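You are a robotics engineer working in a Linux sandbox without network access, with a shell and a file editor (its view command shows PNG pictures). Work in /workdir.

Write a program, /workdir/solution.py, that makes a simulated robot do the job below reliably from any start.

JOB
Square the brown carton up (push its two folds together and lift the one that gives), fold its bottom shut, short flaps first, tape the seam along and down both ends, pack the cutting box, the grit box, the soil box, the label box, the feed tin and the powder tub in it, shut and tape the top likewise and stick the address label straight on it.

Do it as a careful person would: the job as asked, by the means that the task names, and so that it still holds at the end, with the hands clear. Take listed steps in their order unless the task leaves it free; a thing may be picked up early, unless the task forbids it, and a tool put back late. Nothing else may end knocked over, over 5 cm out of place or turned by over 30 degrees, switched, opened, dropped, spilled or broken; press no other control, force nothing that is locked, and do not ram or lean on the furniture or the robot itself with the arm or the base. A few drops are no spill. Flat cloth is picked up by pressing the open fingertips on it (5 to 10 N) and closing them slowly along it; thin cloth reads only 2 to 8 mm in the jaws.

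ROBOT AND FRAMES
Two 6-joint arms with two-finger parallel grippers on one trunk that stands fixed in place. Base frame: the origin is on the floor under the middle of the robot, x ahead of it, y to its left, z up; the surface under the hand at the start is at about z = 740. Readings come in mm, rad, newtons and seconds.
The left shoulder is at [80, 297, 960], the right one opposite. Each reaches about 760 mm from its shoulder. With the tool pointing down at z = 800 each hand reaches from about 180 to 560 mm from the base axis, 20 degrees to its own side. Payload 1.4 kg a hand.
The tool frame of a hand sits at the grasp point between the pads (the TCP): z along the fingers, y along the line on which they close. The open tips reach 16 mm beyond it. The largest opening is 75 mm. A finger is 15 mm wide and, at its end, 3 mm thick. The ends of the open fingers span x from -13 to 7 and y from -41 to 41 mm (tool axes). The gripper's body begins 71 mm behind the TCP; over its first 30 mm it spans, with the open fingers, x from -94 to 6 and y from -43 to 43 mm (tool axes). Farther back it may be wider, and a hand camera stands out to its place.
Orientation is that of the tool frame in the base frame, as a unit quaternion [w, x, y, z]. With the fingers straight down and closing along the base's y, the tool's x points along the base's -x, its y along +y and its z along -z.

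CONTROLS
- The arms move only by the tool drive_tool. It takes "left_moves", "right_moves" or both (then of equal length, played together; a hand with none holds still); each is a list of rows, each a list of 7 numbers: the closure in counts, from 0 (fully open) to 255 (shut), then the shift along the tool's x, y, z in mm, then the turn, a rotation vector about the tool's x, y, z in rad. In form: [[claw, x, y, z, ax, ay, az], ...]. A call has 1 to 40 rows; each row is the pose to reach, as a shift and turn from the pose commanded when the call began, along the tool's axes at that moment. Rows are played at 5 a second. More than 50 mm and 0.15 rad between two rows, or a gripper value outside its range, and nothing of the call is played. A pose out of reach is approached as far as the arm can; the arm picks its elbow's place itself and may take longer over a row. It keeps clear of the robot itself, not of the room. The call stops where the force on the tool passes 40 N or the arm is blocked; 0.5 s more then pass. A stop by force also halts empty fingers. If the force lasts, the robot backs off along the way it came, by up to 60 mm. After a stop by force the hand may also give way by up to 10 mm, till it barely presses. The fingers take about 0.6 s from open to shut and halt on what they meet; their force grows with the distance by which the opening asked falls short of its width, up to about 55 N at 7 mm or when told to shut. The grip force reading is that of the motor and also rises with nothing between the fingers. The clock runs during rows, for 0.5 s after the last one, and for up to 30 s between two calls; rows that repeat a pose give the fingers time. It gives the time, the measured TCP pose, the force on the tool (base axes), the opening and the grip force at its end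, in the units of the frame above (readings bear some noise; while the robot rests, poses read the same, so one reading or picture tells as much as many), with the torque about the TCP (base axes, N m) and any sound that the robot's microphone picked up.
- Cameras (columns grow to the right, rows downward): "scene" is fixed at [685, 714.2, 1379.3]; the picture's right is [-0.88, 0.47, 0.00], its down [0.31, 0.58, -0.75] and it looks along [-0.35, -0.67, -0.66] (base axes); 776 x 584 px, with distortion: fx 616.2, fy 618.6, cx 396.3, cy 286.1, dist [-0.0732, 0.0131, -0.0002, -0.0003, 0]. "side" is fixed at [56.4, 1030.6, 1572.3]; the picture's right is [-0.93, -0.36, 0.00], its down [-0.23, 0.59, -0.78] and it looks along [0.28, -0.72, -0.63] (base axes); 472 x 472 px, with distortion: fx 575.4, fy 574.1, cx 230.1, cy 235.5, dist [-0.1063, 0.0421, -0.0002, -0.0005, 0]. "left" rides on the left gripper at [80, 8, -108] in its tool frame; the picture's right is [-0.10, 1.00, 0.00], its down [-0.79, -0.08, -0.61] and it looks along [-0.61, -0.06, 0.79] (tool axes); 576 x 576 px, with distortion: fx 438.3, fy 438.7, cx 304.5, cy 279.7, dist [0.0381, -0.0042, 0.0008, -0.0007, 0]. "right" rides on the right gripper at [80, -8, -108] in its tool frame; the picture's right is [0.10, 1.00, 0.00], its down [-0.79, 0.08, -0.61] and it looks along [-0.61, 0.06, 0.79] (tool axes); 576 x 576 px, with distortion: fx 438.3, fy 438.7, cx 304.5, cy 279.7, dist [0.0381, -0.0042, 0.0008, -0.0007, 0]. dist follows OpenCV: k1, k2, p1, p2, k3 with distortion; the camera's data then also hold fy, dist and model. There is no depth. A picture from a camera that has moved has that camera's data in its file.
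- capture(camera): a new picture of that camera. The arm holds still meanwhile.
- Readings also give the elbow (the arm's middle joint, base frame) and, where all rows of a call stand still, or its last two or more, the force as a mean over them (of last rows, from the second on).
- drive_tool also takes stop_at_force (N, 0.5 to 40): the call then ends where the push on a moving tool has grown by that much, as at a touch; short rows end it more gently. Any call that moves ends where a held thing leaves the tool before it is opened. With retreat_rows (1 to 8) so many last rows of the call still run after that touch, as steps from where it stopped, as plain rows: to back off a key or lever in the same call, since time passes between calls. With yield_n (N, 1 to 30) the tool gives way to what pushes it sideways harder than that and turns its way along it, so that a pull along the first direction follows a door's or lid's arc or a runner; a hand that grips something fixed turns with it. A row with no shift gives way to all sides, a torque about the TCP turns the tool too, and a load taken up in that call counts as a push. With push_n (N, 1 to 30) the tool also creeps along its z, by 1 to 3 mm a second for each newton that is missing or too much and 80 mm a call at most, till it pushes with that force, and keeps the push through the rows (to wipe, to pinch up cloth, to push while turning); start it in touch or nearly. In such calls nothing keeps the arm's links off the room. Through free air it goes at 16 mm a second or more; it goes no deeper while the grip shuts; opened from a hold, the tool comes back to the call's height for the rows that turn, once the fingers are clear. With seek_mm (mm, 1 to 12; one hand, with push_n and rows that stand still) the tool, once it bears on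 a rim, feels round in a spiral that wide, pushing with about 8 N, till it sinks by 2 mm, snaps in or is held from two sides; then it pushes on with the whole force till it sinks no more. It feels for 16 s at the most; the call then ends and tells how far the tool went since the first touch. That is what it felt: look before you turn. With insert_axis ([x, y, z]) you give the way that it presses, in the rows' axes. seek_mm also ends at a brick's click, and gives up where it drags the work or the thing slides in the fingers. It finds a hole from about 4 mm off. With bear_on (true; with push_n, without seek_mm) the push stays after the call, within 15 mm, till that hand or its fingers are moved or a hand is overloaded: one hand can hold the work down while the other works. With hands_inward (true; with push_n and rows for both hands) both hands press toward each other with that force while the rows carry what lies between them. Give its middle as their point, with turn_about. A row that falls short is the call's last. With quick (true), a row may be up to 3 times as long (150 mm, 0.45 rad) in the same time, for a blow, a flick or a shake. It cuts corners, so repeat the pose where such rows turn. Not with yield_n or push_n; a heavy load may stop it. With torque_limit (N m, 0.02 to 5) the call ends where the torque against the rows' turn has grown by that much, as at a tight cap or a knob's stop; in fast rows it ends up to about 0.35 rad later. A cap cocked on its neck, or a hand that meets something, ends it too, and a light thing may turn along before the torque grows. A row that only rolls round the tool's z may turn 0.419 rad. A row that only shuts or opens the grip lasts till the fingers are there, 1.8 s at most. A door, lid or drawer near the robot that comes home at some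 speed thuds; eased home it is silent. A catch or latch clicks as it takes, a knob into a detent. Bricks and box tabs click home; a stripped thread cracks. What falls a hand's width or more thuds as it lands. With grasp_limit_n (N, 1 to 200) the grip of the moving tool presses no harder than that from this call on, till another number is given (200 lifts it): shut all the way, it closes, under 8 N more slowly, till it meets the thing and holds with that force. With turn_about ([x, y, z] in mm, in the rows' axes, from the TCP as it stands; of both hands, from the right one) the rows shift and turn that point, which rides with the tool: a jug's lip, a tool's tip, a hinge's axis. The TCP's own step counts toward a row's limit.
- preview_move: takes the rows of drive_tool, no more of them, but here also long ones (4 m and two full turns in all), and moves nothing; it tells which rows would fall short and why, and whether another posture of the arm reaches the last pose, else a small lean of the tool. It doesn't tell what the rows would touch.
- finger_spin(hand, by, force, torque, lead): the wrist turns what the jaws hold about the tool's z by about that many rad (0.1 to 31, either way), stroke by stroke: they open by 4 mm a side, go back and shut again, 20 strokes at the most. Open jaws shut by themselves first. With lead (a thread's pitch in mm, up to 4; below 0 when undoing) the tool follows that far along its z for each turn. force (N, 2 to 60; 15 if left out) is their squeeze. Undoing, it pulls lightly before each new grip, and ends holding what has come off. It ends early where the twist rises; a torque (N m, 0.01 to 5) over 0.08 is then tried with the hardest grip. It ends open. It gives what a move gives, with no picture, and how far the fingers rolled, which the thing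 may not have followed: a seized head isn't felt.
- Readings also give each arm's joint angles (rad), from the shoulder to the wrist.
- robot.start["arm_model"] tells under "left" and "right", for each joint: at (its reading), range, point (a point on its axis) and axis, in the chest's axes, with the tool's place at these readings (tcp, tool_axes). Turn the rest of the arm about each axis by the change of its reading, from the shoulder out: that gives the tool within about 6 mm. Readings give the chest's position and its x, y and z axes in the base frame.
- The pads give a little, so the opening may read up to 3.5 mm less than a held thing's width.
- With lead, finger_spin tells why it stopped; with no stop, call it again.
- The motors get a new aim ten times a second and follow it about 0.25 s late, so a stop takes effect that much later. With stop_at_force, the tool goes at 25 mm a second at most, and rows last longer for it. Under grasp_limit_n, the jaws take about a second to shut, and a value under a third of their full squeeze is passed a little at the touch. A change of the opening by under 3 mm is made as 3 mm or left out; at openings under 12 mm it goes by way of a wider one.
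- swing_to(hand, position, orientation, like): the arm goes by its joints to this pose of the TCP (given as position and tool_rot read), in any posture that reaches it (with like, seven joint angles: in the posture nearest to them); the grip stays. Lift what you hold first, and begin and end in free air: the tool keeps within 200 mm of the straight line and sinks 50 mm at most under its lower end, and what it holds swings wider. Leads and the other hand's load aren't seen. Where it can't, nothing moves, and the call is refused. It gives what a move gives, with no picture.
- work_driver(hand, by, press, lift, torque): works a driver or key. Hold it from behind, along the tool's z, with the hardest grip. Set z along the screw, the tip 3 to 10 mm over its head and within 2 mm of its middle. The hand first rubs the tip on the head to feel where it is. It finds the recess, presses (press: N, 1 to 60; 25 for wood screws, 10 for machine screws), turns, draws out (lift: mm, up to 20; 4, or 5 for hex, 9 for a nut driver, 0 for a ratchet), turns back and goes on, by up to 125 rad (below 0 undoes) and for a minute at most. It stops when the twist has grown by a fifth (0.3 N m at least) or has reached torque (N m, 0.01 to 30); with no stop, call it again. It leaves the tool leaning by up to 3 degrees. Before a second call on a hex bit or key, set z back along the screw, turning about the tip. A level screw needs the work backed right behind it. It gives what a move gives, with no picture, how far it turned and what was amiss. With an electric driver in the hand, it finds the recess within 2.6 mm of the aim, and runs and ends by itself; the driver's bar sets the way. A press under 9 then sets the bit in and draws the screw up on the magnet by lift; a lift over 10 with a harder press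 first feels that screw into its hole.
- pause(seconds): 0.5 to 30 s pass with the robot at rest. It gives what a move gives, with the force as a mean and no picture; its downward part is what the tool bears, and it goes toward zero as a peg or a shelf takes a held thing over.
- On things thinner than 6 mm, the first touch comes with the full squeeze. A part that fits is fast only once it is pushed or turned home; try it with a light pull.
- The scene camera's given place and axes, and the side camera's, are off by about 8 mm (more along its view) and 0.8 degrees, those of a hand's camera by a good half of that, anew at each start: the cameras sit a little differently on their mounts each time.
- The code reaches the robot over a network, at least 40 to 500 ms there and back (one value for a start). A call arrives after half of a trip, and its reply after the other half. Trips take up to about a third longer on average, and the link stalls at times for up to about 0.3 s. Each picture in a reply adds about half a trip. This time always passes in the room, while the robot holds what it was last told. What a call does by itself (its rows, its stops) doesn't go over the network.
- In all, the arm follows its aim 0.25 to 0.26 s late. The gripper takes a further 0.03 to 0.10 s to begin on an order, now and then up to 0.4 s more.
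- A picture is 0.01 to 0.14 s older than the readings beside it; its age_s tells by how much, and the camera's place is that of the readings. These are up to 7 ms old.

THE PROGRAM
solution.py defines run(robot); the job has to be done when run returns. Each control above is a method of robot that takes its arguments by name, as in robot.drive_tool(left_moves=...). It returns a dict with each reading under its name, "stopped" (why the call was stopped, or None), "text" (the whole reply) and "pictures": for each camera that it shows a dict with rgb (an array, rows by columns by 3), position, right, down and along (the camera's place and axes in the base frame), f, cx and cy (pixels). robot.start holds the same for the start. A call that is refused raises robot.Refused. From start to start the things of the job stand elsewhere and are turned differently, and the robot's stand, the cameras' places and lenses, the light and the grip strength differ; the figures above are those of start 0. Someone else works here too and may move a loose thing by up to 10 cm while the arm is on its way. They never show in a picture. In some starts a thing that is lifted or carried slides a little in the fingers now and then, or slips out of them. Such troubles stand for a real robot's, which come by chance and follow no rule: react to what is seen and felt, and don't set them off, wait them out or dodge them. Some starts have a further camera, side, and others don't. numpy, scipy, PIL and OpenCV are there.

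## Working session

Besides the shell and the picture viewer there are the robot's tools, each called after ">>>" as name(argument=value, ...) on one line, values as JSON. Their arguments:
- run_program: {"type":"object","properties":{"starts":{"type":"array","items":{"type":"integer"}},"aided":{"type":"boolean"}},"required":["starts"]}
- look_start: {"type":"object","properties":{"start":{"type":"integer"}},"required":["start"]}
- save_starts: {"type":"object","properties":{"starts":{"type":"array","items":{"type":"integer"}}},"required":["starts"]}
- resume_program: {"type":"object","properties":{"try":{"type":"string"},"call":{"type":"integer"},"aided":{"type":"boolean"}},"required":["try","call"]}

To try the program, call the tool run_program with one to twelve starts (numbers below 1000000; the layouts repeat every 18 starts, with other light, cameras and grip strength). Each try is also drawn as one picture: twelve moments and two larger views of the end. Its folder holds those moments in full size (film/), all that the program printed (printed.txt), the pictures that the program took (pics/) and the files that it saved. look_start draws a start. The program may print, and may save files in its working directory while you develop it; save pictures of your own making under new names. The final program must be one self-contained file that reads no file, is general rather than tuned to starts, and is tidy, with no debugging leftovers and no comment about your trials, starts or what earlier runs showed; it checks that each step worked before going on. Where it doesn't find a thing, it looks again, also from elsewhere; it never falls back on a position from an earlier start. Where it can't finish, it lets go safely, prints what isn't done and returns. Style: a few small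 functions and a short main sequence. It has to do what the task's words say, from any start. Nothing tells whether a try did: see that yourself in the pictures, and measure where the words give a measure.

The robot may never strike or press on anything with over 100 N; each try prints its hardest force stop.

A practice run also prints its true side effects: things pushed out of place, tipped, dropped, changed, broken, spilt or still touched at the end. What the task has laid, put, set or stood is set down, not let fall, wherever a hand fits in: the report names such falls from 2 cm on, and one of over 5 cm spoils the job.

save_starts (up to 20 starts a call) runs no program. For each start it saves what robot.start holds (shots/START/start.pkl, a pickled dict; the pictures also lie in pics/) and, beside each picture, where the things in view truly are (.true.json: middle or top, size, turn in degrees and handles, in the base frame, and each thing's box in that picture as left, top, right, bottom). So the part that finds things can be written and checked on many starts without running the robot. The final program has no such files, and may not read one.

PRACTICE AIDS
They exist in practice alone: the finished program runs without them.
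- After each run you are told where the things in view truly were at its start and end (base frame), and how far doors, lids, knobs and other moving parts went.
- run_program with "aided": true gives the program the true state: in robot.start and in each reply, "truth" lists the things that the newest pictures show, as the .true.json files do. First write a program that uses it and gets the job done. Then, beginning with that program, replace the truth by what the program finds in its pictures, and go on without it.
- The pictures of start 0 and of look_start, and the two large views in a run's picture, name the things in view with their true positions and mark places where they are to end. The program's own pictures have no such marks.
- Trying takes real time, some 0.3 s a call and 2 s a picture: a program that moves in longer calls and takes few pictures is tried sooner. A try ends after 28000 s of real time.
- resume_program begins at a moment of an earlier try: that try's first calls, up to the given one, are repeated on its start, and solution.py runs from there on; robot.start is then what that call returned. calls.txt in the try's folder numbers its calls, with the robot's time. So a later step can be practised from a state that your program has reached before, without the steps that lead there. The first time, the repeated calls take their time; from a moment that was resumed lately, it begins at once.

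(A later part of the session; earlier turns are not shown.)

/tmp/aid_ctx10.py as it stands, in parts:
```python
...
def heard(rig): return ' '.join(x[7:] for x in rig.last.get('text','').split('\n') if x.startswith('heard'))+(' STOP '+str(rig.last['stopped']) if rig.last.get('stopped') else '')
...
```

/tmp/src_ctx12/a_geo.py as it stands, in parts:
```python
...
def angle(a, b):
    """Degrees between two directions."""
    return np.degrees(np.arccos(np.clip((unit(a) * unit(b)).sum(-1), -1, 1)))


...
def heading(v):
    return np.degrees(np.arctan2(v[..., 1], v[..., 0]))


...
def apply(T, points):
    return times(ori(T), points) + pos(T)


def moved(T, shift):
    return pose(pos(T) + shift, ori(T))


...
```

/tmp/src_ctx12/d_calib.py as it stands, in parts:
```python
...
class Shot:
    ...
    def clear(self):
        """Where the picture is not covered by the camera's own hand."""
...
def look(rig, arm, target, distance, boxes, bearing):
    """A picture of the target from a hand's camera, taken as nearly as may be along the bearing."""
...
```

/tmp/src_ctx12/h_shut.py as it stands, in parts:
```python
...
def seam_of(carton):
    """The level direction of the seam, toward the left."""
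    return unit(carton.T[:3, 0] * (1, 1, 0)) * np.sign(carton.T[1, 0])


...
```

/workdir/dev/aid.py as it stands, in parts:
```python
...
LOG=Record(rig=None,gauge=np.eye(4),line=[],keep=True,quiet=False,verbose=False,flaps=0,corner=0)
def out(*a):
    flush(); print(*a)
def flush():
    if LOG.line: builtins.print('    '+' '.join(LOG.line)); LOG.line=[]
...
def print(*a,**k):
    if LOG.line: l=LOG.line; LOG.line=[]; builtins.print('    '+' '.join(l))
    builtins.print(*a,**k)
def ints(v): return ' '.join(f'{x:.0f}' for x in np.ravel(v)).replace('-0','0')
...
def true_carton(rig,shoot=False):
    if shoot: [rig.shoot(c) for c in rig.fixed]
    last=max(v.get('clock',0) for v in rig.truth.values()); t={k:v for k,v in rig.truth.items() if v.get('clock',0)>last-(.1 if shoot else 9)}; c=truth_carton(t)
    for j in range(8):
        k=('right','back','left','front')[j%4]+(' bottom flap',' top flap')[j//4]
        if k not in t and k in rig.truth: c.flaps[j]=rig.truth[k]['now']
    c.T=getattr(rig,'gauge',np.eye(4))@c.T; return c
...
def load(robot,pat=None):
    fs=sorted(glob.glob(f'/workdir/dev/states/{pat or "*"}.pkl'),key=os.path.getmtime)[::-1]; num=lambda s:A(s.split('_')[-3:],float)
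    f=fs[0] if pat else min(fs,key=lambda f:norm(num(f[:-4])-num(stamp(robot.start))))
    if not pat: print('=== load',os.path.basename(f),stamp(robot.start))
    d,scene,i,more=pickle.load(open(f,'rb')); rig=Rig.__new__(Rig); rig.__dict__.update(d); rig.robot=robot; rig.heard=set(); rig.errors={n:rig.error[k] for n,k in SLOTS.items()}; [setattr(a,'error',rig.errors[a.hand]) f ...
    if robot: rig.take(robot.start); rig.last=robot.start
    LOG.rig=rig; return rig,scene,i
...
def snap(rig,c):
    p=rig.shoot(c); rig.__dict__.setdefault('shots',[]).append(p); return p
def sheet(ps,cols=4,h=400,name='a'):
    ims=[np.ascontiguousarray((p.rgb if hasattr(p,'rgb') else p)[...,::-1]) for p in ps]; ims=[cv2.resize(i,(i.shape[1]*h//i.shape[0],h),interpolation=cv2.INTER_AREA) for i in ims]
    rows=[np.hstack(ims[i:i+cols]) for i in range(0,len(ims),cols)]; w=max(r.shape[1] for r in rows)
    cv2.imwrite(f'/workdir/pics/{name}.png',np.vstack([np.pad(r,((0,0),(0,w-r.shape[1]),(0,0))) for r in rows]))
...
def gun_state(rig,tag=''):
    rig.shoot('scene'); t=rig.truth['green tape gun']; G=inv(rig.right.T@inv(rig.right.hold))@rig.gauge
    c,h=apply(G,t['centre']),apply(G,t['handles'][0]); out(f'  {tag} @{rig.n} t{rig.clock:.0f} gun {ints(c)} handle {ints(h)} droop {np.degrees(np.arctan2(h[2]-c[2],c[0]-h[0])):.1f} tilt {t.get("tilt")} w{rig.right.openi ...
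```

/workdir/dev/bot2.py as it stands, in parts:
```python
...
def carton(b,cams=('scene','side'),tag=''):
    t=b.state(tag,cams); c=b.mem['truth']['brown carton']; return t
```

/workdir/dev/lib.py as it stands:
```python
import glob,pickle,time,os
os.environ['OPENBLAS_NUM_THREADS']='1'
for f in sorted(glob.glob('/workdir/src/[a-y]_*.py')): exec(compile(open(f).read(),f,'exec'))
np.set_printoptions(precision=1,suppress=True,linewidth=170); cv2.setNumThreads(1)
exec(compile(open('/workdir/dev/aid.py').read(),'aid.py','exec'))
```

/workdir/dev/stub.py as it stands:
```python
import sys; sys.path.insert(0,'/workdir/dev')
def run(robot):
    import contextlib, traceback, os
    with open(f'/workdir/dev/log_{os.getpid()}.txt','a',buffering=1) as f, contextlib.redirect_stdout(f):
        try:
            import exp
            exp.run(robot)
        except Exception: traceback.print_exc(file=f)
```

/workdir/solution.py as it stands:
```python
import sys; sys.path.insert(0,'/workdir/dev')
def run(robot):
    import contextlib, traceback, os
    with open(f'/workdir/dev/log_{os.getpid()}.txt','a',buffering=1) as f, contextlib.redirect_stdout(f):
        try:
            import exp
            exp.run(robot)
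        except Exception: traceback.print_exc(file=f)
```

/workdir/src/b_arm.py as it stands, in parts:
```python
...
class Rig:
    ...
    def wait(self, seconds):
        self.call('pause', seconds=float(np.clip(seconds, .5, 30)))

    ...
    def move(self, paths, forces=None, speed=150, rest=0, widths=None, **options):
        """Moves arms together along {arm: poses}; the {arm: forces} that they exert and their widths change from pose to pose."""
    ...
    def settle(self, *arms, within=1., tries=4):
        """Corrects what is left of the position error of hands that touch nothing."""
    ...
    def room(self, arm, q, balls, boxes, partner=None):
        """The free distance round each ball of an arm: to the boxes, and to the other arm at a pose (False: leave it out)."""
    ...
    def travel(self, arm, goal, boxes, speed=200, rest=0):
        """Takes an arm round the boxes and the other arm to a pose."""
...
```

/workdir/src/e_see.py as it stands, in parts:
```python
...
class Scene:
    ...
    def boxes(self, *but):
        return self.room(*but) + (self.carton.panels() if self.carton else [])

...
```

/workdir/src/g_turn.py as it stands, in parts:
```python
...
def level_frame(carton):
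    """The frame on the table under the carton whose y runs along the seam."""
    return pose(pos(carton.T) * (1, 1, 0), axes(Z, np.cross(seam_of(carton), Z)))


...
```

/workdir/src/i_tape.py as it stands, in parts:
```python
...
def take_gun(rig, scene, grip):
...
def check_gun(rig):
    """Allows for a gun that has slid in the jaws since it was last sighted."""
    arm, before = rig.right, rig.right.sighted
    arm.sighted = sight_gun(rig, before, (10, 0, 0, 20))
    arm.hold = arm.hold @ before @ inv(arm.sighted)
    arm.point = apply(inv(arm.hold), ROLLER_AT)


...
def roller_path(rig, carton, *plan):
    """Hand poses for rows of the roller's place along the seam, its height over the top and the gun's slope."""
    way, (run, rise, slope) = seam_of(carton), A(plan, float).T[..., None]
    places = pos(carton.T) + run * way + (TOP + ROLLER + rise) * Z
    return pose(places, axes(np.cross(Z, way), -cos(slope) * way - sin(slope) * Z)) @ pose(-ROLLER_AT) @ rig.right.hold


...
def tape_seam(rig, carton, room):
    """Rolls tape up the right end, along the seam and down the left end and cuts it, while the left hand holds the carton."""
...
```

```bash
cd /workdir; cat src/f_square.py; cat dev/build.py; ls runs | tail -20
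```

```text
# ---------------------------------------------------------------- squaring up

TIP_CORNERS = A([(x, y, 16) for x in (-8, 6) for y in (-3, 3)], float)


def lying(fold, across, corner):
    """The carton on its long wall with its left fold at `fold`, opened to `corner`."""
    R = axes(np.cross(across, Z), across)
    return Carton(pose(fold + R @ (LENGTH / 2 * X + WIDTH / 2 * A([cos(corner), sin(corner), 0])), R), corner)


def folds(carton):
    """The left and the right fold of a lying carton."""
    half = LENGTH / 2 * X + WIDTH / 2 * A([cos(carton.corner), sin(carton.corner), 0])
    return apply(carton.T, -half), apply(carton.T, half)


def leading_edge(R, way):
    """The point of the shut fingertips that is foremost along a way."""
    ahead = TIP_CORNERS @ times(R.swapaxes(-1, -2), way)[..., None]
    weights = np.exp(2 * (ahead - ahead.max(-2, keepdims=True)))
    return (weights * TIP_CORNERS).sum(-2) / weights.sum(-2)


def fingertip_path(rig, arm, stages, stiffness=1., partner=None, turns=ORIENTATIONS):
    """Poses for the shut fingertips through stages of (place, force, boxes, cost of each orientation)."""
    costs = []
    for i, (place, force, boxes, liking) in enumerate(stages):
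        liking = liking + np.zeros(len(turns))
        cost, fair = liking + 100., liking < 25
        poses = placed(place, turns[fair], leading_edge(turns[fair], unit(force)))
        cost[fair] = liking[fair] + rig.strain(arm, poses, boxes, force, 0, False if partner is None else partner[i], TIP)
        costs.append(cost)
    turns, worst = smoothest(turns, costs, stiffness)
    note('cost', 'tip', worst)  # DEV
    return placed(A([s[0] for s in stages]), turns, leading_edge(turns, unit(A([s[1] for s in stages]))))


def pointing(direction, slack):
    return (angle(ORIENTATIONS[:, :, 2], direction) / slack) ** 2


def poking(way, height):
    """How ill each orientation suits a poke at a height, with the fingertips on the table."""
    edge = times(ORIENTATIONS, leading_edge(ORIENTATIONS, way))
    rise = edge[:, 2] - (ORIENTATIONS[:, 2] @ TIP_CORNERS.T).min(-1)
    behind = edge @ way - (way @ ORIENTATIONS @ A([(x, y, 0) for x in (-17, 6) for y in (-6, 6)]).T).max(-1)
    return ((rise - height) / .7) ** 2 + np.maximum(0, 4 - behind) ** 2


def level_jaws(closing, leans):
    """Orientations that point down, close along the given level directions and lean round them."""
    closing = np.reshape(closing, (-1, 1, 3))
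    z = times(rot(np.radians(leans)[:, None] * closing), -Z)
    return np.concatenate([axes(z, np.cross(way * closing, z)).reshape(-1, 3, 3) for way in (1, -1)])


def crowding(frames, points, room, need):
    """How badly points that ride on each of the frames lack free room round them."""
    low = apply(frames[:, None], A(points, float)) * (1, 1, 0) + (TABLE + 20) * Z
    return (np.maximum(0, need - clearance(low, room, table=False).min(1)) / 5) ** 2


def elbow_room(scene, room):
    """A place near the flat carton's own that is handy for the arms and leaves room at its folds."""
    flat, steps = scene.carton, A(list(itertools.product(range(-130, 91, 10), range(-180, 91, 10), range(-12, 33, 4))), float)
    frames = pose(pos(flat.T) + steps * (1, 1, 0), turn(Z, steps[:, 2]) @ ori(flat.T))
    x, y, yaw = frames[:, 0, 3], frames[:, 1, 3], heading(-frames[:, :3, 2])
    cost = norm(steps / (60, 60, 15)) + (np.maximum(0, np.abs(x - 395) - 25) / 35) ** 2 + (np.maximum(0, np.abs(y + 155) - 20) / 18) ** 2
    cost += (np.maximum(0, np.abs(yaw + 3) - 5) / 6) ** 2 + (np.maximum(0, 85 - scene.on_table(pos(frames))) / 8) ** 2
    edge = rim(A([205, 137]))[:, [0, 2, 1]]
    best = np.argsort(cost)[:1500]
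    cost, frames = cost[best], frames[best]
    cost += crowding(frames, edge, room, 16) + crowding(between(flat.T, frames, np.full(len(best), .5)), edge, room, 4)
    cost += crowding(frames, [(a, 0, b) for a in (-225, 225) for b in (-30, 0, 30)], room, 28)
    return flat.but(T=frames[cost.argmin()])


def drag(rig, flat, goal, room):
    """Slides the flat carton with two spread fingertips on its middle."""
    arm, boxes = rig.right, room + flat.panels()
    frames = between(flat.T, goal.T, (0, .5, 1))
    turns = level_jaws(times(turn(Z, np.arange(-60, 61, 20)), flat.T[:3, 0] * (1, 1, 0)), np.arange(-30, 31, 10))
    paths = frames[:, None] @ inv(flat.T) @ placed(pos(flat.T) * (1, 1, 0) + (TABLE + 13) * Z, turns, TIP)
    costs = sum(rig.strain(arm, T, room, -10 * Z, 70, point=TIP) for T in paths) + (angle(turns[:, :, 2], -Z) / 30) ** 2
    path = paths[:, costs.argmin()]
    arm.width, arm.point = 70, TIP
    rig.travel(arm, moved(path[0], 25 * Z), boxes)
    pull = 4 * unit(pos(goal.T) - pos(flat.T)) - 10 * Z
    rig.move({arm: path[[0, 0, 1, 2, 2]]}, {arm: [0 * Z, -10 * Z, pull, pull, 0 * Z]}, speed=50)
    rig.move({arm: moved(path[2], 40 * Z)})


JAWS = 58.


def pocket(carton):
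    """The right hand's pose at the right fold: one pad behind it and, once it has risen, the other fingertip on the upper wall."""
    across, corner = carton.T[:3, 0], carton.corner
    lean = np.interp(corner, (45, 80), (18, 25))
    drop = np.interp(corner, (6, 22), (9, JAWS * sin(lean)))
    back = np.tan(np.radians(min(lean, 90 - corner)))
    tip = folds(carton)[1] + (CARD - drop) * Z + (CARD * sin(corner) - drop * back) * across
    return placed(tip, axes(-sin(lean) * across - cos(lean) * Z, np.cross(across, Z)), (-1, -JAWS / 2, 16))


def touch_table(rig, paths):
    """Lowers the fingertips from just over the table until they bear on it; tells how far below their aims that was."""
    rig.settle(*paths, within=1.5, tries=2)
    rig.move(paths, dict.fromkeys(paths, -3 * Z), speed=25, rest=2)
    return [arm.aim[2, 3] - arm.T[2, 3] for arm in paths]


def on_table(T, width):
    """The pose lowered or raised until the fingertips just touch the table."""
    corners = TIP_CORNERS + np.sign(TIP_CORNERS) * Y * width / 2
    return moved(T, (TABLE - apply(T, corners)[:, 2].min()) * Z)


def opening_plan(rig, carton, room, squeeze):
    """The carton's stages from its present corner to past square, and each hand's poses and forces."""
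    left, right = rig.arms
    across, steps = carton.T[:3, 0], A([2, 6, 11, 20, 34, 48, 62, 75, 88, 100])
    corners = np.r_[carton.corner, steps[steps > carton.corner + 3]]
    stages = [lying(folds(carton)[0] - 5 * across, across, c) for c in corners]
    near, far = np.moveaxis(A([folds(c) for c in stages]), 1, 0)
    push, hold = (np.interp(corners, steps, table)[:, None] for table in
                  ((squeeze, squeeze, 16, 11, 9, 7, 6, 5, 4, 3), (0, 0, 0, 0, 1, 2, 3, 4, 5, 7)))
    push = push * unit(near - far) - hold * times(turn(-np.cross(Z, across), corners), across)
    resist = -(push @ across)[:, None] * across - np.interp(corners, (11, 34), (7, 3))[:, None] * Z
    stop = fingertip_path(rig, left, [(near[0], resist[0], room + stages[k].panels(), poking(across, 3.5)) for k in (0, -1)], 1000)[0]
    left.width, left.point, right.width, right.point = 0, leading_edge(ori(stop), across), JAWS, TIP
    lifted = A([pocket(c) for c in stages])
    lifted[0] = on_table(lifted[0], JAWS) if carton.corner < 4 else lifted[0]
    return stages, {left: A([on_table(stop, 0)] * len(stages)), right: lifted}, {left: resist, right: push}


def at_stage(table, index):
    return {arm: rows[index] for arm, rows in table.items()}


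def meet_folds(rig, carton, paths, boxes):
    """Sets the fingertips down beside both folds and brings them in touch; corrects the paths by where the table is felt."""
    left, right = rig.arms
    across = carton.T[:3, 0]
    downs = {left: moved(paths[left][0], -3 * across), right: moved(paths[right][0], 14 * across)}
    for arm, T in downs.items():
        rig.travel(arm, moved(T, 30 * Z), boxes)
    rig.move({arm: moved(T, 9 * Z) for arm, T in downs.items()}, speed=60)
    low = rig.arms if carton.corner < 4 else [left]
    for arm, depth in zip(low, touch_table(rig, {arm: moved(downs[arm], -2 * Z) for arm in low})):
        paths[arm] = moved(paths[arm], (-2 - depth + 1.5 * (arm is right)) * Z)
    rig.move({right: moved(paths[right][0], 13 * across)}, {right: 0 * Z}, speed=20)
    rig.settle(right, tries=2)
    rig.move(at_stage(paths, 0), {left: 2 * across - 3 * Z, right: -2 * across}, speed=25)


def shove(rig, carton, distance):
    """While the right hand holds the carton open, the left comes off the table and pushes it to the right."""
    left, right = rig.arms
    across = carton.T[:3, 0]
    steps = A([(-12, 1), (-16, 22), (-6, 22), (distance - 6, 22)])
    rig.move({right: right.aim, left: left.aim}, {right: -8 * Z, left: 0 * Z})
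    rig.move({left: moved(left.aim, steps[:, :1] * across + steps[:, 1:] * Z), right: moved(right.aim, A([[0], [0], [0], [distance]]) * across)},
             {left: A([[0], [0], [0], [3]]) * across}, speed=50)
    rig.move({left: moved(left.aim, 30 * Z - 50 * across), right: right.aim}, {left: 0 * Z, right: -10 * Z - across}, speed=70)
    return carton.but(T=moved(carton.T, distance * across))


def open_up(rig, carton, room, squeeze):
    """Pushes the folds together and lifts the right one until the carton is past square. Gives None if it does not follow."""
    left, right = rig.arms
    stages, paths, forces = opening_plan(rig, carton, room, squeeze)
    across, done = carton.T[:3, 0], 0
    meet_folds(rig, carton, paths, room + carton.panels())
    for corner in (carton.corner, 34, 62, 88, 100):
        upto = sum(c.corner <= corner for c in stages)
        if upto > done:
            stopped = rig.move(at_stage(paths, slice(done, upto)), at_stage(forces, slice(done, upto)), speed=30 if corner < 40 else 50)
            ahead, done = right.ahead @ unit(forces[right][upto - 1]), upto
            note('ahead', corner, ahead)  # DEV
            if stopped or abs(ahead) > 26:
                if ahead < 0:
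                    rig.move(at_stage(paths, np.arange(done)[::-1]), {arm: 5 * unit(f[0]) for arm, f in forces.items()}, speed=60)
                rig.move({arm: moved(arm.aim, A([[0], [50]]) * Z - 20 * arm.side * across) for arm in rig.arms}, dict.fromkeys(rig.arms, 0 * Z), speed=60)
                return None
    opened = shove(rig, stages[-1], np.clip(stages[-1].T[1, 3] + 125, 0, 120))
    rig.travel(left, moved(left.aim, 130 * Z - 110 * across - 40 * X), room + opened.panels())
    return opened


def set_creases(rig, carton, room, seconds):
    """With the right fold between the fingers, leans the carton well past square, holds it there and lets it spring back."""
    arm = rig.right
    start, across = folds(carton)[0], unit(carton.T[:3, 0] * [1, 1, 0])
    stages = [lying(start, across, c) for c in np.r_[np.linspace(carton.corner, 135, 4), np.linspace(135, 91, 4)[1:]]]
    forces = -A([9, 8, 6, 4, 3, 2, 0])[:, None] * Z
    path = A([pocket(c) for c in stages])
    if not arm.force.any():
        arm.width, arm.point = JAWS, TIP
        rig.travel(arm, moved(path[0], 20 * (across + Z)), room + carton.panels())
        rig.move({arm: path[0]}, speed=40)
    rig.move({arm: path[:4]}, {arm: forces[:4]}, speed=60)
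    rig.wait(seconds)
    rig.move({arm: path[4:]}, {arm: forces[4:]}, speed=60)
    rig.move({arm: moved(path[-1], A([12 * Z + 8 * across, 45 * (Z + across)]))})
    return stages[-1].but(corner=90.)


def lay_ready(rig, scene):
    """Drags the flat carton to where the hands can get at its folds."""
    for slack in (6, 12, 20):
        goal = elbow_room(scene, scene.room())
        if norm(pos(goal.T) - pos(scene.carton.T)) < 25 and apart(ori(goal.T), ori(scene.carton.T)) < slack:
            return
        drag(rig, scene.carton, goal, scene.room())
        see_carton(rig, scene, [goal])


def see_lying(rig, scene, likely):
    """The lying carton, whether it has stayed open or sunk back."""
    fold, across = folds(scene.carton)[0], scene.carton.T[:3, 0]
    return see_carton(rig, scene, [likely, lying(fold, across, 10.), lying(fold, across, 45.)], corner=20)


def square_up(rig, scene):
    see_carton(rig, scene)
    for squeeze in (26, 28, 30, 30, 30, 30, 30):
        carton = scene.carton
        if carton.corner < 4:
            lay_ready(rig, scene)
        opened = carton if carton.corner > 79 else open_up(rig, scene.carton, scene.room(), squeeze)
        if opened:
            scene.carton = set_creases(rig, opened, scene.room(), np.clip((90 - carton.corner) / 3, .5, 4))
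        if see_lying(rig, scene, scene.carton.but(corner=85.) if opened else scene.carton).corner > 86:
            return
    raise Failed('the carton does not stay square')
import glob,re,sys
s=''.join(open(f).read() for f in sorted(glob.glob('/workdir/src/[a-y]_*.py')))
if 'dev' not in sys.argv: s=''.join(l for l in s.splitlines(True) if not l.rstrip().endswith('# DEV'))
s=re.sub(r'\n+(# -{20,} )',r'\n\n\n\1',s).rstrip()+'\n'
open(sys.argv[1] if len(sys.argv)>1 else '/workdir/solution.py','w').write(s); print(len(s.splitlines()),'lines')
098_start3
098_start4
098_start5
098_start6
098_start7
099_start5
100_start5
101_start5
102_start5
103_start5
104_start5
105_start5
106_start4
107_start4
108_start4
109_start4
110_start4
111_start4
112_start4
113_start4
```

```bash
cd /workdir; cp -r src /tmp/src_ctx13; cat > dev/exp.py <<'E'
from lib import *
import lib
def run(robot):
    rig,scene,i=load(robot); a=rig.right; left=rig.left; carton=scene.carton
    take_gun(rig, scene, TAPING_GRIP); gun_state(rig)
    LOG.quiet=True; old=lib.roll; L=level_frame(carton)
    def roll(rig,carton,*rows,**k):
        for row in rows:
            rig.heard.clear() if row[1]==-57 and not k else 0
            old(rig,carton,row,**k); t=true_carton(rig,True); snap(rig,'scene')
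            out(ints(row),k.get('along',''),''.join(w[0] for w in rig.heard),'| c',ints(ori(L).T@(pos(t.T)-pos(L))),f'h{heading(t.T[:3,0])%180:.0f} t{angle(t.T[:3,2],Z):.0f} k{t.corner:.0f} f[{ints(t.flaps)}] R',ints(ori(L).T@a.ahead),'L',ints(ori(L).T@left.ahead))
    lib.roll=roll; lib.PRESS=4.5
    out(ints(pos(L)),ints(ori(L).T@(apply(left.T,TIP)-pos(L))),left.force)
    try: tape_seam(rig,carton,scene.room(GUN))
    finally: flush(); s=rig.shots; sheet([p.rgb[60:420,150:630] for p in s[::max(1,len(s)//8)][:9]],3,330)
E
rm -f dev/log* pics/a.png; cp dev/stub.py solution.py
```

```text
(no output)
```

>>> resume_program(try="109_start4", call=186, aided=true)

```text
start 4: the program ran to its end; ended at 431 s after 99 calls; force stops 0; side effects: pk gun is still touched; picture: runs/114_start4/film.png
truly, at the start (base frame, mm): brown carton middle [427.0, -56.0, 742.0], turned -83.0 degrees; cutting box middle [509.0, 241.0, 760.0], turned 22.0 degrees; brown carton inside top [383.0, -62.0, 828.0], turned -83.0 degrees; grit box middle [430.0, 145.0, 759.0], turned 157.0 degrees; soil box middle [635.0, 305.0, 760.0], turned -121.0 degrees; label box middle [516.0, 332.0, 752.0], turned -4.0 degrees; feed tin middle [683.0, 80.0, 759.0], turned 33.0 degrees; powder tub middle [594.0, 162.0, 760.0], turned 90.0 degrees; address label middle [814.0, -263.0, 815.0], turned -83.0 degrees; brown carton left bottom flap middle [333.0, -33.0, 749.0], turned to 0.0 degrees (shut 90.0, open 0.0); brown carton front bottom flap middle [334.0, -68.0, 742.0], turned to 0.0 degrees (shut 90.0, open 0.0); brown carton left wall middle [422.0, -21.0, 749.0], turned to 2.0 degrees (shut 90.0, open 0.0); brown carton back bottom flap middle [356.0, -237.0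, 752.0], turned to 0.0 degrees (shut 90.0, open 0.0); brown carton right bottom flap middle [364.0, -271.0, 745.0], turned to -0.0 degrees (shut 90.0, open 0.0); brown carton back wall middle [449.0, -225.0, 752.0], turned to 178.0 degrees (shut 90.0, open 0.0); brown carton left top flap middle [512.0, -10.0, 749.0], turned to 0.0 degrees (shut 90.0, open 0.0)
truly, at the end (base frame, mm): brown carton middle [376.0, -137.0, 876.0], turned -40.0 degrees; cutting box middle [509.0, 241.0, 760.0], turned 22.0 degrees; brown carton inside top [432.0, -71.0, 921.0], turned -40.0 degrees; grit box middle [402.0, 159.0, 759.0], turned -180.0 degrees; soil box middle [635.0, 305.0, 760.0], turned -121.0 degrees; label box middle [516.0, 332.0, 752.0], turned -4.0 degrees; feed tin middle [683.0, 80.0, 759.0], turned 33.0 degrees; powder tub middle [594.0, 162.0, 760.0], turned 90.0 degrees; address label middle [814.0, -263.0, 815.0], turned -83.0 degrees; green tape gun middle [294.0, 51.0, 1155.0], turned -35.0 degrees; brown carton back bottom flap middle [455.0, -33.0, 927.0], turned to 90.3 degrees (shut 90.0, open 0.0); brown carton back wall middle [483.0, 0.0, 876.0], turned to 87.9 degrees (shut 90.0, open 0.0); brown carton left bottom flap middle [370.0, -17.0, 922.0], turned to 91.1 degrees (shut 90.0, open 0.0); brown carton left wall middle [336.0, 10.0, 876.0], turned to 92.1 degrees (shut 90.0, open 0.0); brown carton front bottom flap middle [404.0, -104.0, 927.0], turned to 90.3 degrees (shut 90.0, open 0.0); brown carton right bottom flap middle [489.0, -121.0, 919.0], turned to 95.2 degrees (shut 90.0, open 0.0)
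truly, parts that move: brown carton left bottom flap turns from 90 (shut) to 0 (open) degrees: 0 at the start, 0 to 92 on the way, 91.1 at the end; brown carton front bottom flap turns from 90 (shut) to 0 (open) degrees: 0 at the start, 0 to 90.4 on the way, 90.3 at the end; brown carton left wall turns from 90 (shut) to 0 (open) degrees: 2 at the start, 2 to 92.1 on the way, 92.1 at the end; brown carton back bottom flap turns from 90 (shut) to 0 (open) degrees: 0 at the start, 0 to 90.3 on the way, 90.3 at the end; brown carton right bottom flap turns from 90 (shut) to 0 (open) degrees: -0 at the start, -0 to 95.3 on the way, 95.2 at the end; brown carton back wall turns from 90 (shut) to 0 (open) degrees: 178 at the start, 87.9 to 178 on the way, 87.9 at the end; brown carton left top flap turns from 90 (shut) to 0 (open) degrees: 0 at the start, 0 to 0 on the way, 0 at the end
```

```bash
cd /workdir; cat dev/log*.txt | cut -c1-330
```

```text
=== load 04-2274_4_186_353.40_377.8_261.0.pkl 353.40_377.5_260.9
    [gun 0 -2 -7 0 68]
   @197 t371 gun -3 4 0 handle -96 -13 -1 droop -1.0 tilt 1 w21.8 fNone
428 -66 0 -10 55 934 [  0.   0. -16.]
    [gun 3 0 0 -4 77]
-156 -57 84   | c -2 1 876 h140 t0 k92 f[95 90 92 90 0 0 0 0] R 2 -1 3 L -4 2 0
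-138 -57 84   | c -2 1 876 h140 t0 k92 f[95 90 92 90 0 0 0 0] R 1 -1 2 L -3 2 0
-136 -57 84 4.5 r | c -4 5 879 h140 t2 k92 f[95 90 92 90 0 0 0 0] R 1 6 1 L 2 -4 1
-136 -24 84 4.5 r | c -5 6 880 h140 t3 k92 f[95 90 92 90 0 0 0 0] R 0 9 -2 L 2 -5 2
    [wall 9]
-140 -24 82  r | c -3 1 876 h139 t0 k92 f[95 90 91 90 0 0 0 0] R 1 -4 0 L -2 3 0
-138 5 80  r | c -3 1 876 h139 t0 k92 f[95 90 91 90 0 0 0 0] R 3 -2 0 L -2 3 0
    roll:6(136 -57 48)
-108 4 78  r | c -3 1 876 h139 t0 k92 f[95 90 91 90 0 0 0 0] R 3 -1 2 L -2 3 0
    roll:1(-40 0 72)
-108 0 78  rs | c -3 1 876 h139 t0 k92 f[95 90 91 90 0 0 0 0] R -2 0 -2 L -2 3 0
-40 0 72  rs | c -3 1 876 h140 t0 k92 f[95 90 91 90 0 0 0 0] R -2 -4 -1 L -2 3 0
30 0 58  rs | c -3 1 876 h140 t0 k92 f[95 90 91 90 0 0 0 0] R -4 0 -1 L -1 1 -1
80 0 48  rs | c -3 1 876 h140 t0 k92 f[95 90 91 90 0 0 0 0] R -3 -5 -1 L -1 1 -1
110 0 48  rs | c -3 1 876 h140 t0 k92 f[95 90 91 90 0 0 0 0] R -2 -6 -1 L -1 1 -1
110 4 48  rs | c -3 1 876 h140 t0 k92 f[95 90 91 90 0 0 0 0] R -1 -2 0 L -1 1 -1
142 5 48  rs | c -3 1 876 h140 t0 k92 f[95 90 91 90 0 0 0 0] R 1 1 1 L -1 1 -1
142 -26 48  rs | c -3 1 876 h140 t0 k92 f[95 90 91 90 0 0 0 0] R 2 1 3 L -1 1 -1
136 -26 48 -4.5 rs | c -3 1 876 h140 t0 k92 f[95 90 91 90 0 0 0 0] R -1 -6 5 L -1 2 -1
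136 -64 48 -4.5 rs | c -3 1 876 h140 t0 k92 f[95 90 91 90 0 0 0 0] R 1 -6 8 L -1 2 -1
    [wall -6 8 rip snap]
148 -64 52  rs | c -3 1 876 h140 t0 k92 f[95 90 91 90 0 0 0 0] R 3 3 0 L -1 1 -1
    [cut 12]
156 -40 60  rs | c -3 1 876 h140 t0 k92 f[95 90 91 90 0 0 0 0] R 4 0 3 L 2 0 0
156 60 65  rs | c -3 1 876 h140 t0 k92 f[95 90 91 90 0 0 0 0] R 4 0 5 L 2 0 0
```

View /workdir/pics/a.png

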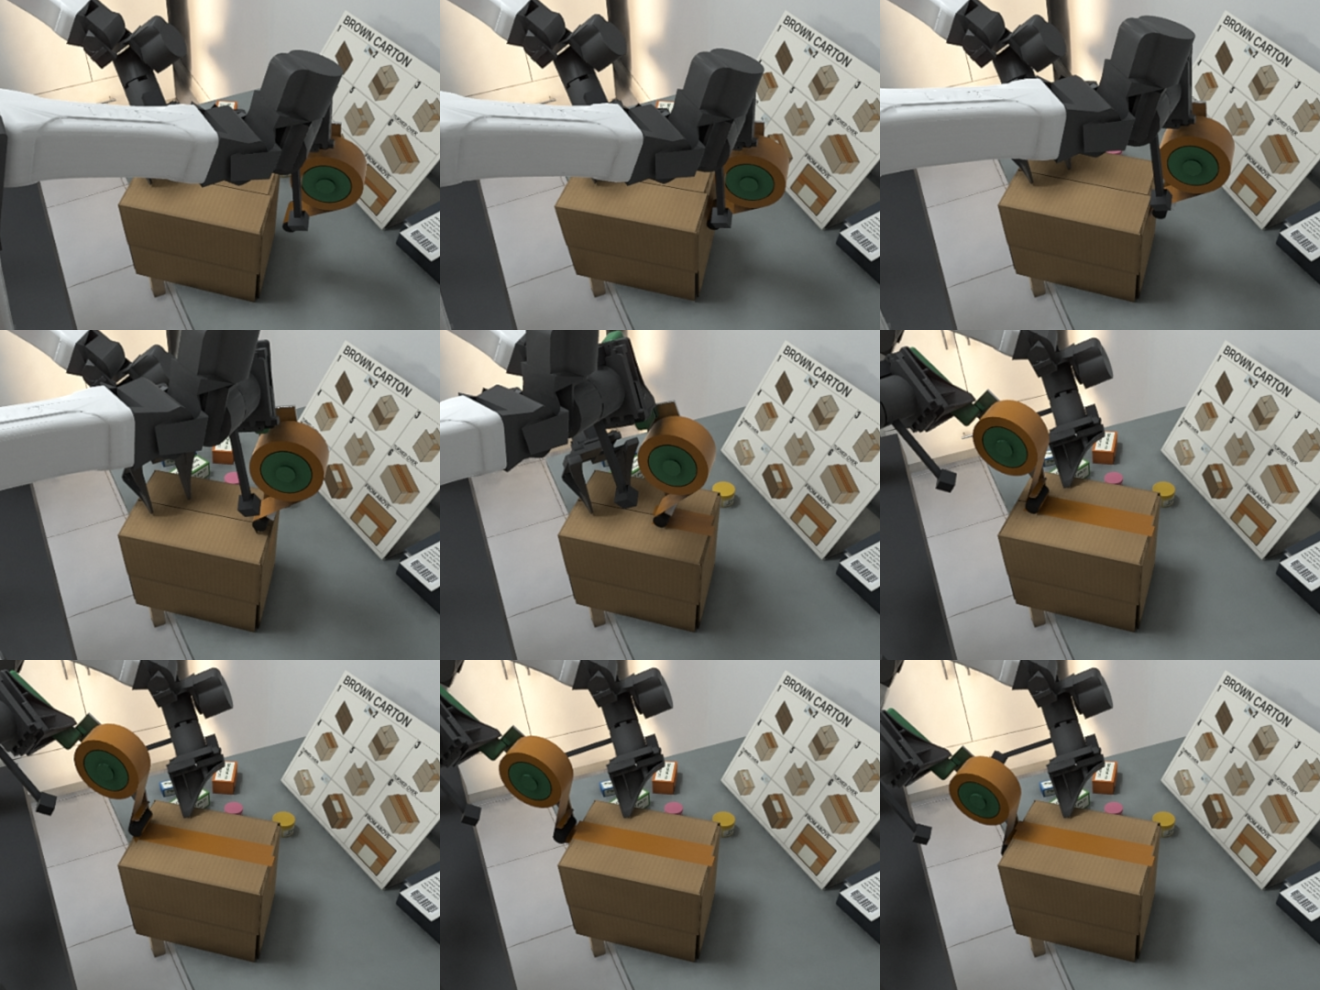

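```bash
cd /workdir; ls runs/114_start4 runs/114_start4/film; ls runs/114_start4/pics | tail -30 | tr '\n' ' '; tail -5 runs/114_start4/printed.txt; python3 -c "
import cv2,glob,numpy as np
fs=sorted(glob.glob('runs/114_start4/pics/*scene.png')); print(len(fs))
ims=[cv2.resize(cv2.imread(f)[200:340,340:500],None,fx=2.6,fy=2.6,interpolation=cv2.INTER_CUBIC) for f in fs[-30:-18:2]]
cv2.imwrite('pics/a.png',np.vstack([np.hstack(ims[:3]),np.hstack(ims[3:])]))"
```

```text
runs/114_start4:
calls.txt
film
film.png
pics
printed.txt
solution.py

runs/114_start4/film:
00_352s.png
01_381s.png
02_386s.png
03_390s.png
04_393s.png
05_398s.png
06_410s.png
07_414s.png
08_417s.png
09_421s.png
10_427s.png
11_431s.png
304_scene.json 304_scene.png 305_side.json 305_side.png 306_scene.json 306_scene.png 308_scene.json 308_scene.png 309_side.json 309_side.png 310_scene.json 310_scene.png 312_scene.json 312_scene.png 313_side.json 313_side.png 314_scene.json 314_scene.png 317_scene.json 317_scene.png 318_side.json 318_side.png 319_scene.json 319_scene.png 321_scene.json 321_scene.png 322_side.json 322_side.png 323_scene.json 323_scene.png 41
```

View /workdir/pics/a.png

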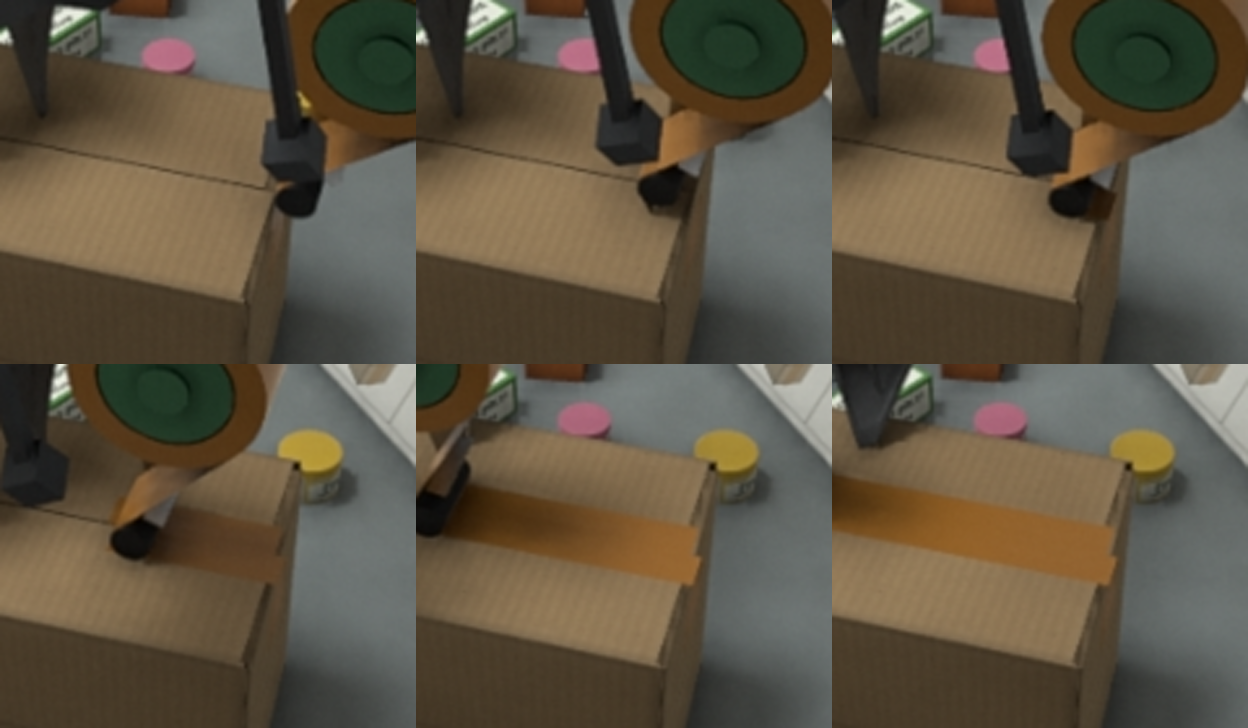

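```bash
cd /workdir; sed -n '/^def tape_seam/,/^def taped/p' runs/098_start5/solution.py | head -5; sed -n '/^END, TOP/,/^def taped/p' /tmp/src_ctx12/i_tape.py; python3 -c "
import cv2,glob,numpy as np
fs=sorted(glob.glob('runs/114_start4/film/*.png')); print(cv2.imread(fs[0]).shape)
f=cv2.imread('runs/114_start4/film.png'); print(f.shape); cv2.imwrite('pics/a.png',f[f.shape[0]//2:])"
```

```text
END, TOP, PRESS = LENGTH / 2 + CARD + ROLLER, HEIGHT / 2 + CARD / 2, 6.


def roller_path(carton, plan):
    """Hand poses and forces for a plan of (roller's place along the seam, its height over the top, gun's slope, press along, press down)."""
    way, (run, rise, slope, along, down) = seam_of(carton), A(plan, float).T[..., None]
    places = pos(carton.T) + run * way + (TOP + ROLLER + rise) * Z
    return pose(places, axes(np.cross(Z, way), -cos(slope) * way - sin(slope) * Z)) @ pose(-ROLLER_AT) @ TAPING_GRIP, along * way - down * Z


def tape_seam(rig, carton, room):
    """Rolls tape up the right end, along the seam and down the left end, while the left hand steadies the carton."""
    left, right = rig.arms
    way, boxes = seam_of(carton), room + carton.panels()
    far, top = np.cross(way, Z), pos(carton.T) + TOP * Z

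    def roll(*plan):
        for T, force in zip(*roller_path(carton, plan)):
            rig.move({right: T}, {right: force}, speed=45)

    right.point = apply(inv(TAPING_GRIP), ROLLER_AT)
    slope = min((36, 42, 48), key=lambda b: b / 10 + rig.strain(right, roller_path(carton, [(END, -57, b, 0, 0)])[0], room, partner=False)[0])
    rig.travel(right, roller_path(carton, [(-END - 20, -57, 84, 0, 0)])[0][0], boxes)
    rig.settle(right, within=2, tries=2)
    roll((-END - 2, -57, 84, 0, 0), (-END, -57, 84, PRESS, 0), (-END, -24, 84, PRESS, 0))
    note('wall', right.ahead @ way)  # DEV
    carton = carton.but(T=moved(carton.T, right.ahead @ way * way))
    roll((-END - 4, -24, 82, 0, 0), (-END - 3, 5, 80, 0, 0), (-END + 28, 4, 78, 0, 0), (-END + 28, 0, 78, 0, PRESS), (-40, 0, 65, 0, PRESS))
    passing = roller_path(carton, [(-40, 0, 65, 0, 0), (30, 0, slope + 10, 0, 0), (80, 0, slope, 0, 0), (END, 4, slope, 0, 0), (END + 12, -57, slope, 0, 0)])[0]
    stages = [(top + 45 * way + 52 * far, -15 * Z, boxes, pointing(-Z, 35))] * len(passing)
    aside = fingertip_path(rig, left, stages, 1000, passing)[0]
    rig.move({left: [left.aim, moved(left.aim, 20 * Z)]}, {left: 0 * Z})
    left.width = 0
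    rig.travel(left, moved(aside, 20 * Z), boxes)
    rig.move({left: [aside, aside]}, {left: [0 * Z, -16 * Z]}, speed=60)
    roll((30, 0, slope + 10, 0, PRESS), (80, 0, slope, 0, PRESS), (END - 26, 0, slope, 0, PRESS))
    roll((END - 26, 4, slope, 0, 0), (END + 6, 5, slope, 0, 0), (END + 6, -26, slope, 0, 0), (END, -26, slope, -PRESS, 0), (END, -57, slope, -PRESS, 0))
    note('wall', right.ahead @ way, right.ahead[2])  # DEV
    roll((END + 12, -57, slope, 0, 0))
    rig.move({left: [left.aim, moved(left.aim, 30 * Z + 60 * far)]}, {left: 0 * Z})
    roll((END + 20, -40, 60, 0, 0), (END + 20, 60, 65, 0, 0))


def taped(shots, carton):
(400, 640, 3)
(1000, 1280, 3)
```

View /workdir/pics/a.png

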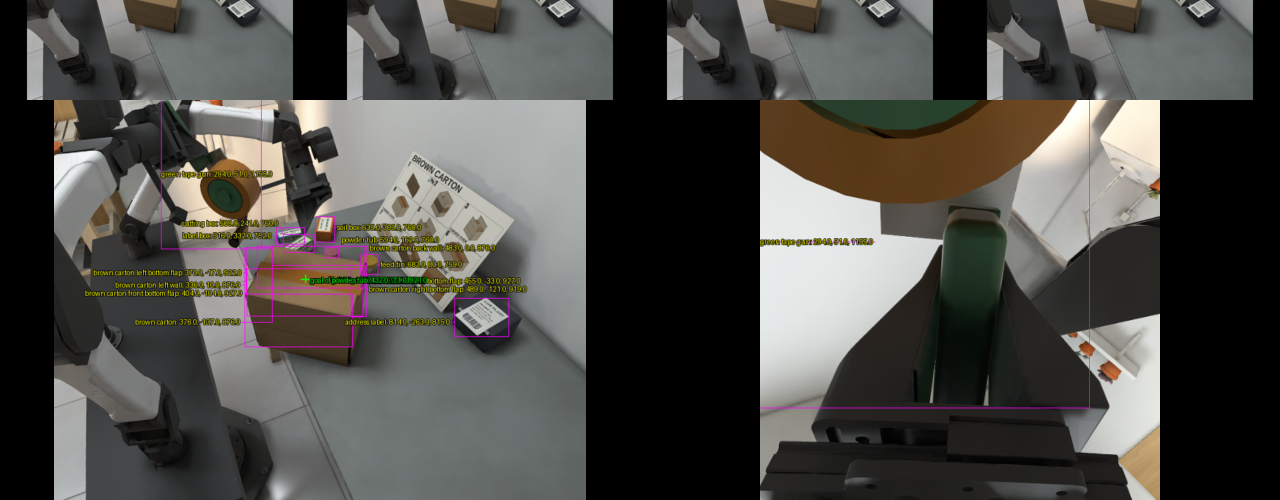

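```bash
cd /workdir; cat > dev/exp.py <<'E'
from lib import *
import lib
def run(robot):
    rig,scene,i=load(robot); a=rig.right; left=rig.left; carton=scene.carton
    take_gun(rig, scene, TAPING_GRIP); LOG.quiet=True; L=level_frame(carton); log=[]
    rig.travel(a, roller_path(rig, carton, (-100, 20, 78))[0], scene.boxes(GUN), rest=1); check_gun(rig); rig.settle(a)
    def r(*row,**k):
        rig.heard.clear(); roll(rig,carton,row,**k); p=ori(L).T@(apply(a.T,a.point)-pos(carton.T)); log.append(f'{p[1]:.0f},{p[2]-TOP-ROLLER:.0f}'+''.join(w[0].upper() for w in rig.heard)); return 'snap' in rig.heard
    def end(t): out(t,' '.join(log)); log.clear()
    def start(x=-110,s=78): r(x,5,s); r(x,0,s,down=5); r(x+15,0,s,down=5)
    def off(x,s=78):
        for h in (10,20,30,40,50,60,80):
            if r(x,h,s): break
    start(); r(-95,5,78); rig.heard.clear(); rig.wait(12); log.append('wait'+str(rig.heard)); off(-95); end('wait')
    for hop in (15,25,35,45):
        start(); r(-95,5,78); r(-95+hop,5,78); r(-95+hop,0,78,down=5) ; off(-95+hop); end(f'hop {hop}')
    for push in (4,):
        r(-END-20,20,84); r(-END-20,-57,84); r(-END-2,-57,84); r(-END,-57,84,along=push); r(-END,-30,84,along=push); r(-END,-14,84,along=push)
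        for b in (25,50,75,90):
            r(-END+ROLLER-ROLLER*cos(b),-ROLLER+ROLLER*sin(b),82,along=push*cos(b),down=push*sin(b)); t=true_carton(rig,True); log.append(f'(t{angle(t.T[:3,2],Z):.0f} f{ints(t.flaps[:4])})')
        r(-100,0,78,down=5); r(-70,0,78,down=5); off(-70); end('corner')
    r(-70,100,78); rig.move({a:moved(a.aim,-150*seam_of(carton)+30*Z)})
    sheet([snap(rig,'scene').rgb[150:400,250:550],snap(rig,'side'),look(rig,left,pos(carton.T),400,scene.boxes(GUN),-40)],3,400)
E
rm -f dev/log* pics/a.png
```

```text
(no output)
```

>>> resume_program(try="109_start4", call=186, aided=true)

```text
start 4: the program ran to its end; ended at 504 s after 113 calls; force stops 0; side effects: pk gun is still touched; picture: runs/115_start4/film.png
truly, at the start (base frame, mm): brown carton middle [427.0, -56.0, 742.0], turned -83.0 degrees; cutting box middle [509.0, 241.0, 760.0], turned 22.0 degrees; brown carton inside top [383.0, -62.0, 828.0], turned -83.0 degrees; grit box middle [430.0, 145.0, 759.0], turned 157.0 degrees; soil box middle [635.0, 305.0, 760.0], turned -121.0 degrees; label box middle [516.0, 332.0, 752.0], turned -4.0 degrees; feed tin middle [683.0, 80.0, 759.0], turned 33.0 degrees; powder tub middle [594.0, 162.0, 760.0], turned 90.0 degrees; address label middle [814.0, -263.0, 815.0], turned -83.0 degrees; brown carton left bottom flap middle [333.0, -33.0, 749.0], turned to 0.0 degrees (shut 90.0, open 0.0); brown carton front bottom flap middle [334.0, -68.0, 742.0], turned to 0.0 degrees (shut 90.0, open 0.0); brown carton left wall middle [422.0, -21.0, 749.0], turned to 2.0 degrees (shut 90.0, open 0.0); brown carton back bottom flap middle [356.0, -237.0, 752.0], turned to 0.0 degrees (shut 90.0, open 0.0);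 brown carton right bottom flap middle [364.0, -271.0, 745.0], turned to -0.0 degrees (shut 90.0, open 0.0); brown carton back wall middle [449.0, -225.0, 752.0], turned to 178.0 degrees (shut 90.0, open 0.0); brown carton left top flap middle [512.0, -10.0, 749.0], turned to 0.0 degrees (shut 90.0, open 0.0)
truly, at the end (base frame, mm): brown carton middle [325.0, -102.0, 876.0], turned -50.0 degrees; cutting box middle [509.0, 241.0, 760.0], turned 22.0 degrees; brown carton inside top [391.0, -46.0, 921.0], turned -50.0 degrees; grit box middle [402.0, 159.0, 759.0], turned -180.0 degrees; soil box middle [635.0, 305.0, 760.0], turned -121.0 degrees; label box middle [516.0, 332.0, 752.0], turned -4.0 degrees; feed tin middle [683.0, 80.0, 759.0], turned 33.0 degrees; powder tub middle [594.0, 162.0, 760.0], turned 90.0 degrees; address label middle [814.0, -263.0, 815.0], turned -83.0 degrees; green tape gun middle [607.0, -226.0, 1231.0], turned -24.0 degrees; brown carton left bottom flap middle [339.0, 17.0, 922.0], turned to 91.2 degrees (shut 90.0, open 0.0); brown carton front bottom flap middle [358.0, -74.0, 927.0], turned to 90.4 degrees (shut 90.0, open 0.0); brown carton back bottom flap middle [420.0, -13.0, 927.0], turned to 90.3 degrees (shut 90.0, open 0.0); brown carton left wall middle [310.0, 49.0, 876.0], turned to 92.1 degrees (shut 90.0, open 0.0); brown carton right bottom flap middle [439.0, -105.0, 919.0], turned to 95.2 degrees (shut 90.0, open 0.0); brown carton back wall middle [453.0, 15.0, 876.0], turned to 87.9 degrees (shut 90.0, open 0.0)
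truly, parts that move: brown carton left bottom flap turns from 90 (shut) to 0 (open) degrees: 0 at the start, 0 to 92 on the way, 91.2 at the end; brown carton front bottom flap turns from 90 (shut) to 0 (open) degrees: 0 at the start, 0 to 90.4 on the way, 90.4 at the end; brown carton left wall turns from 90 (shut) to 0 (open) degrees: 2 at the start, 2 to 92.1 on the way, 92.1 at the end; brown carton back bottom flap turns from 90 (shut) to 0 (open) degrees: 0 at the start, 0 to 90.3 on the way, 90.3 at the end; brown carton right bottom flap turns from 90 (shut) to 0 (open) degrees: -0 at the start, -0 to 95.3 on the way, 95.2 at the end; brown carton back wall turns from 90 (shut) to 0 (open) degrees: 178 at the start, 87.9 to 178 on the way, 87.9 at the end; brown carton left top flap turns from 90 (shut) to 0 (open) degrees: 0 at the start, 0 to 0 on the way, 0 at the end
```

```bash
cd /workdir; cat dev/log*.txt | cut -c1-430
```

```text
=== load 04-2274_4_186_353.40_377.8_261.0.pkl 353.40_377.5_260.9
    [gun -1 -2 -6 0 68] [gun 3 0 0 2 76]
wait -111,12 -108,-3R -97,-2R -98,9 waitset() -97,11 -96,22 -97,33 -96,45 -96,56 -96,64 -96,85S
hop 15 -112,10 -110,-3R -100,-3R -99,8 -83,11 -75,-2R -80,13 -81,23 -81,34 -80,45 -80,55 -81,65 -80,86S
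hop 25 -110,9 -109,-3R -99,-3 -99,7R -74,12 -67,-2R -71,16 -71,24 -70,32 -71,44 -71,56 -70,65 -70,85S
hop 35 -112,9 -109,-3R -99,-3R -98,5 -62,10 -58,-2R -61,13 -61,23 -61,32 -61,44 -61,55 -61,64 -61,85S
hop 45 -111,10 -110,-3R -99,-3R -99,5 -54,11 -48,-2RS -51,13 -52,24 -51,35 -52,45 -52,56 -51,63 -52,86S
corner -157,24 -158,-52 -140,-54 -129,-57R -128,-32 -127,-18 -127,-15 (t2 f95 90 92 90) -128,-18 (t2 f95 90 92 90) -131,-22 (t1 f95 90 92 90) -132,-23 (t1 f95 90 92 90) -130,-21R -107,-22 -78,15 -76,24 -75,32 -74,45S
```

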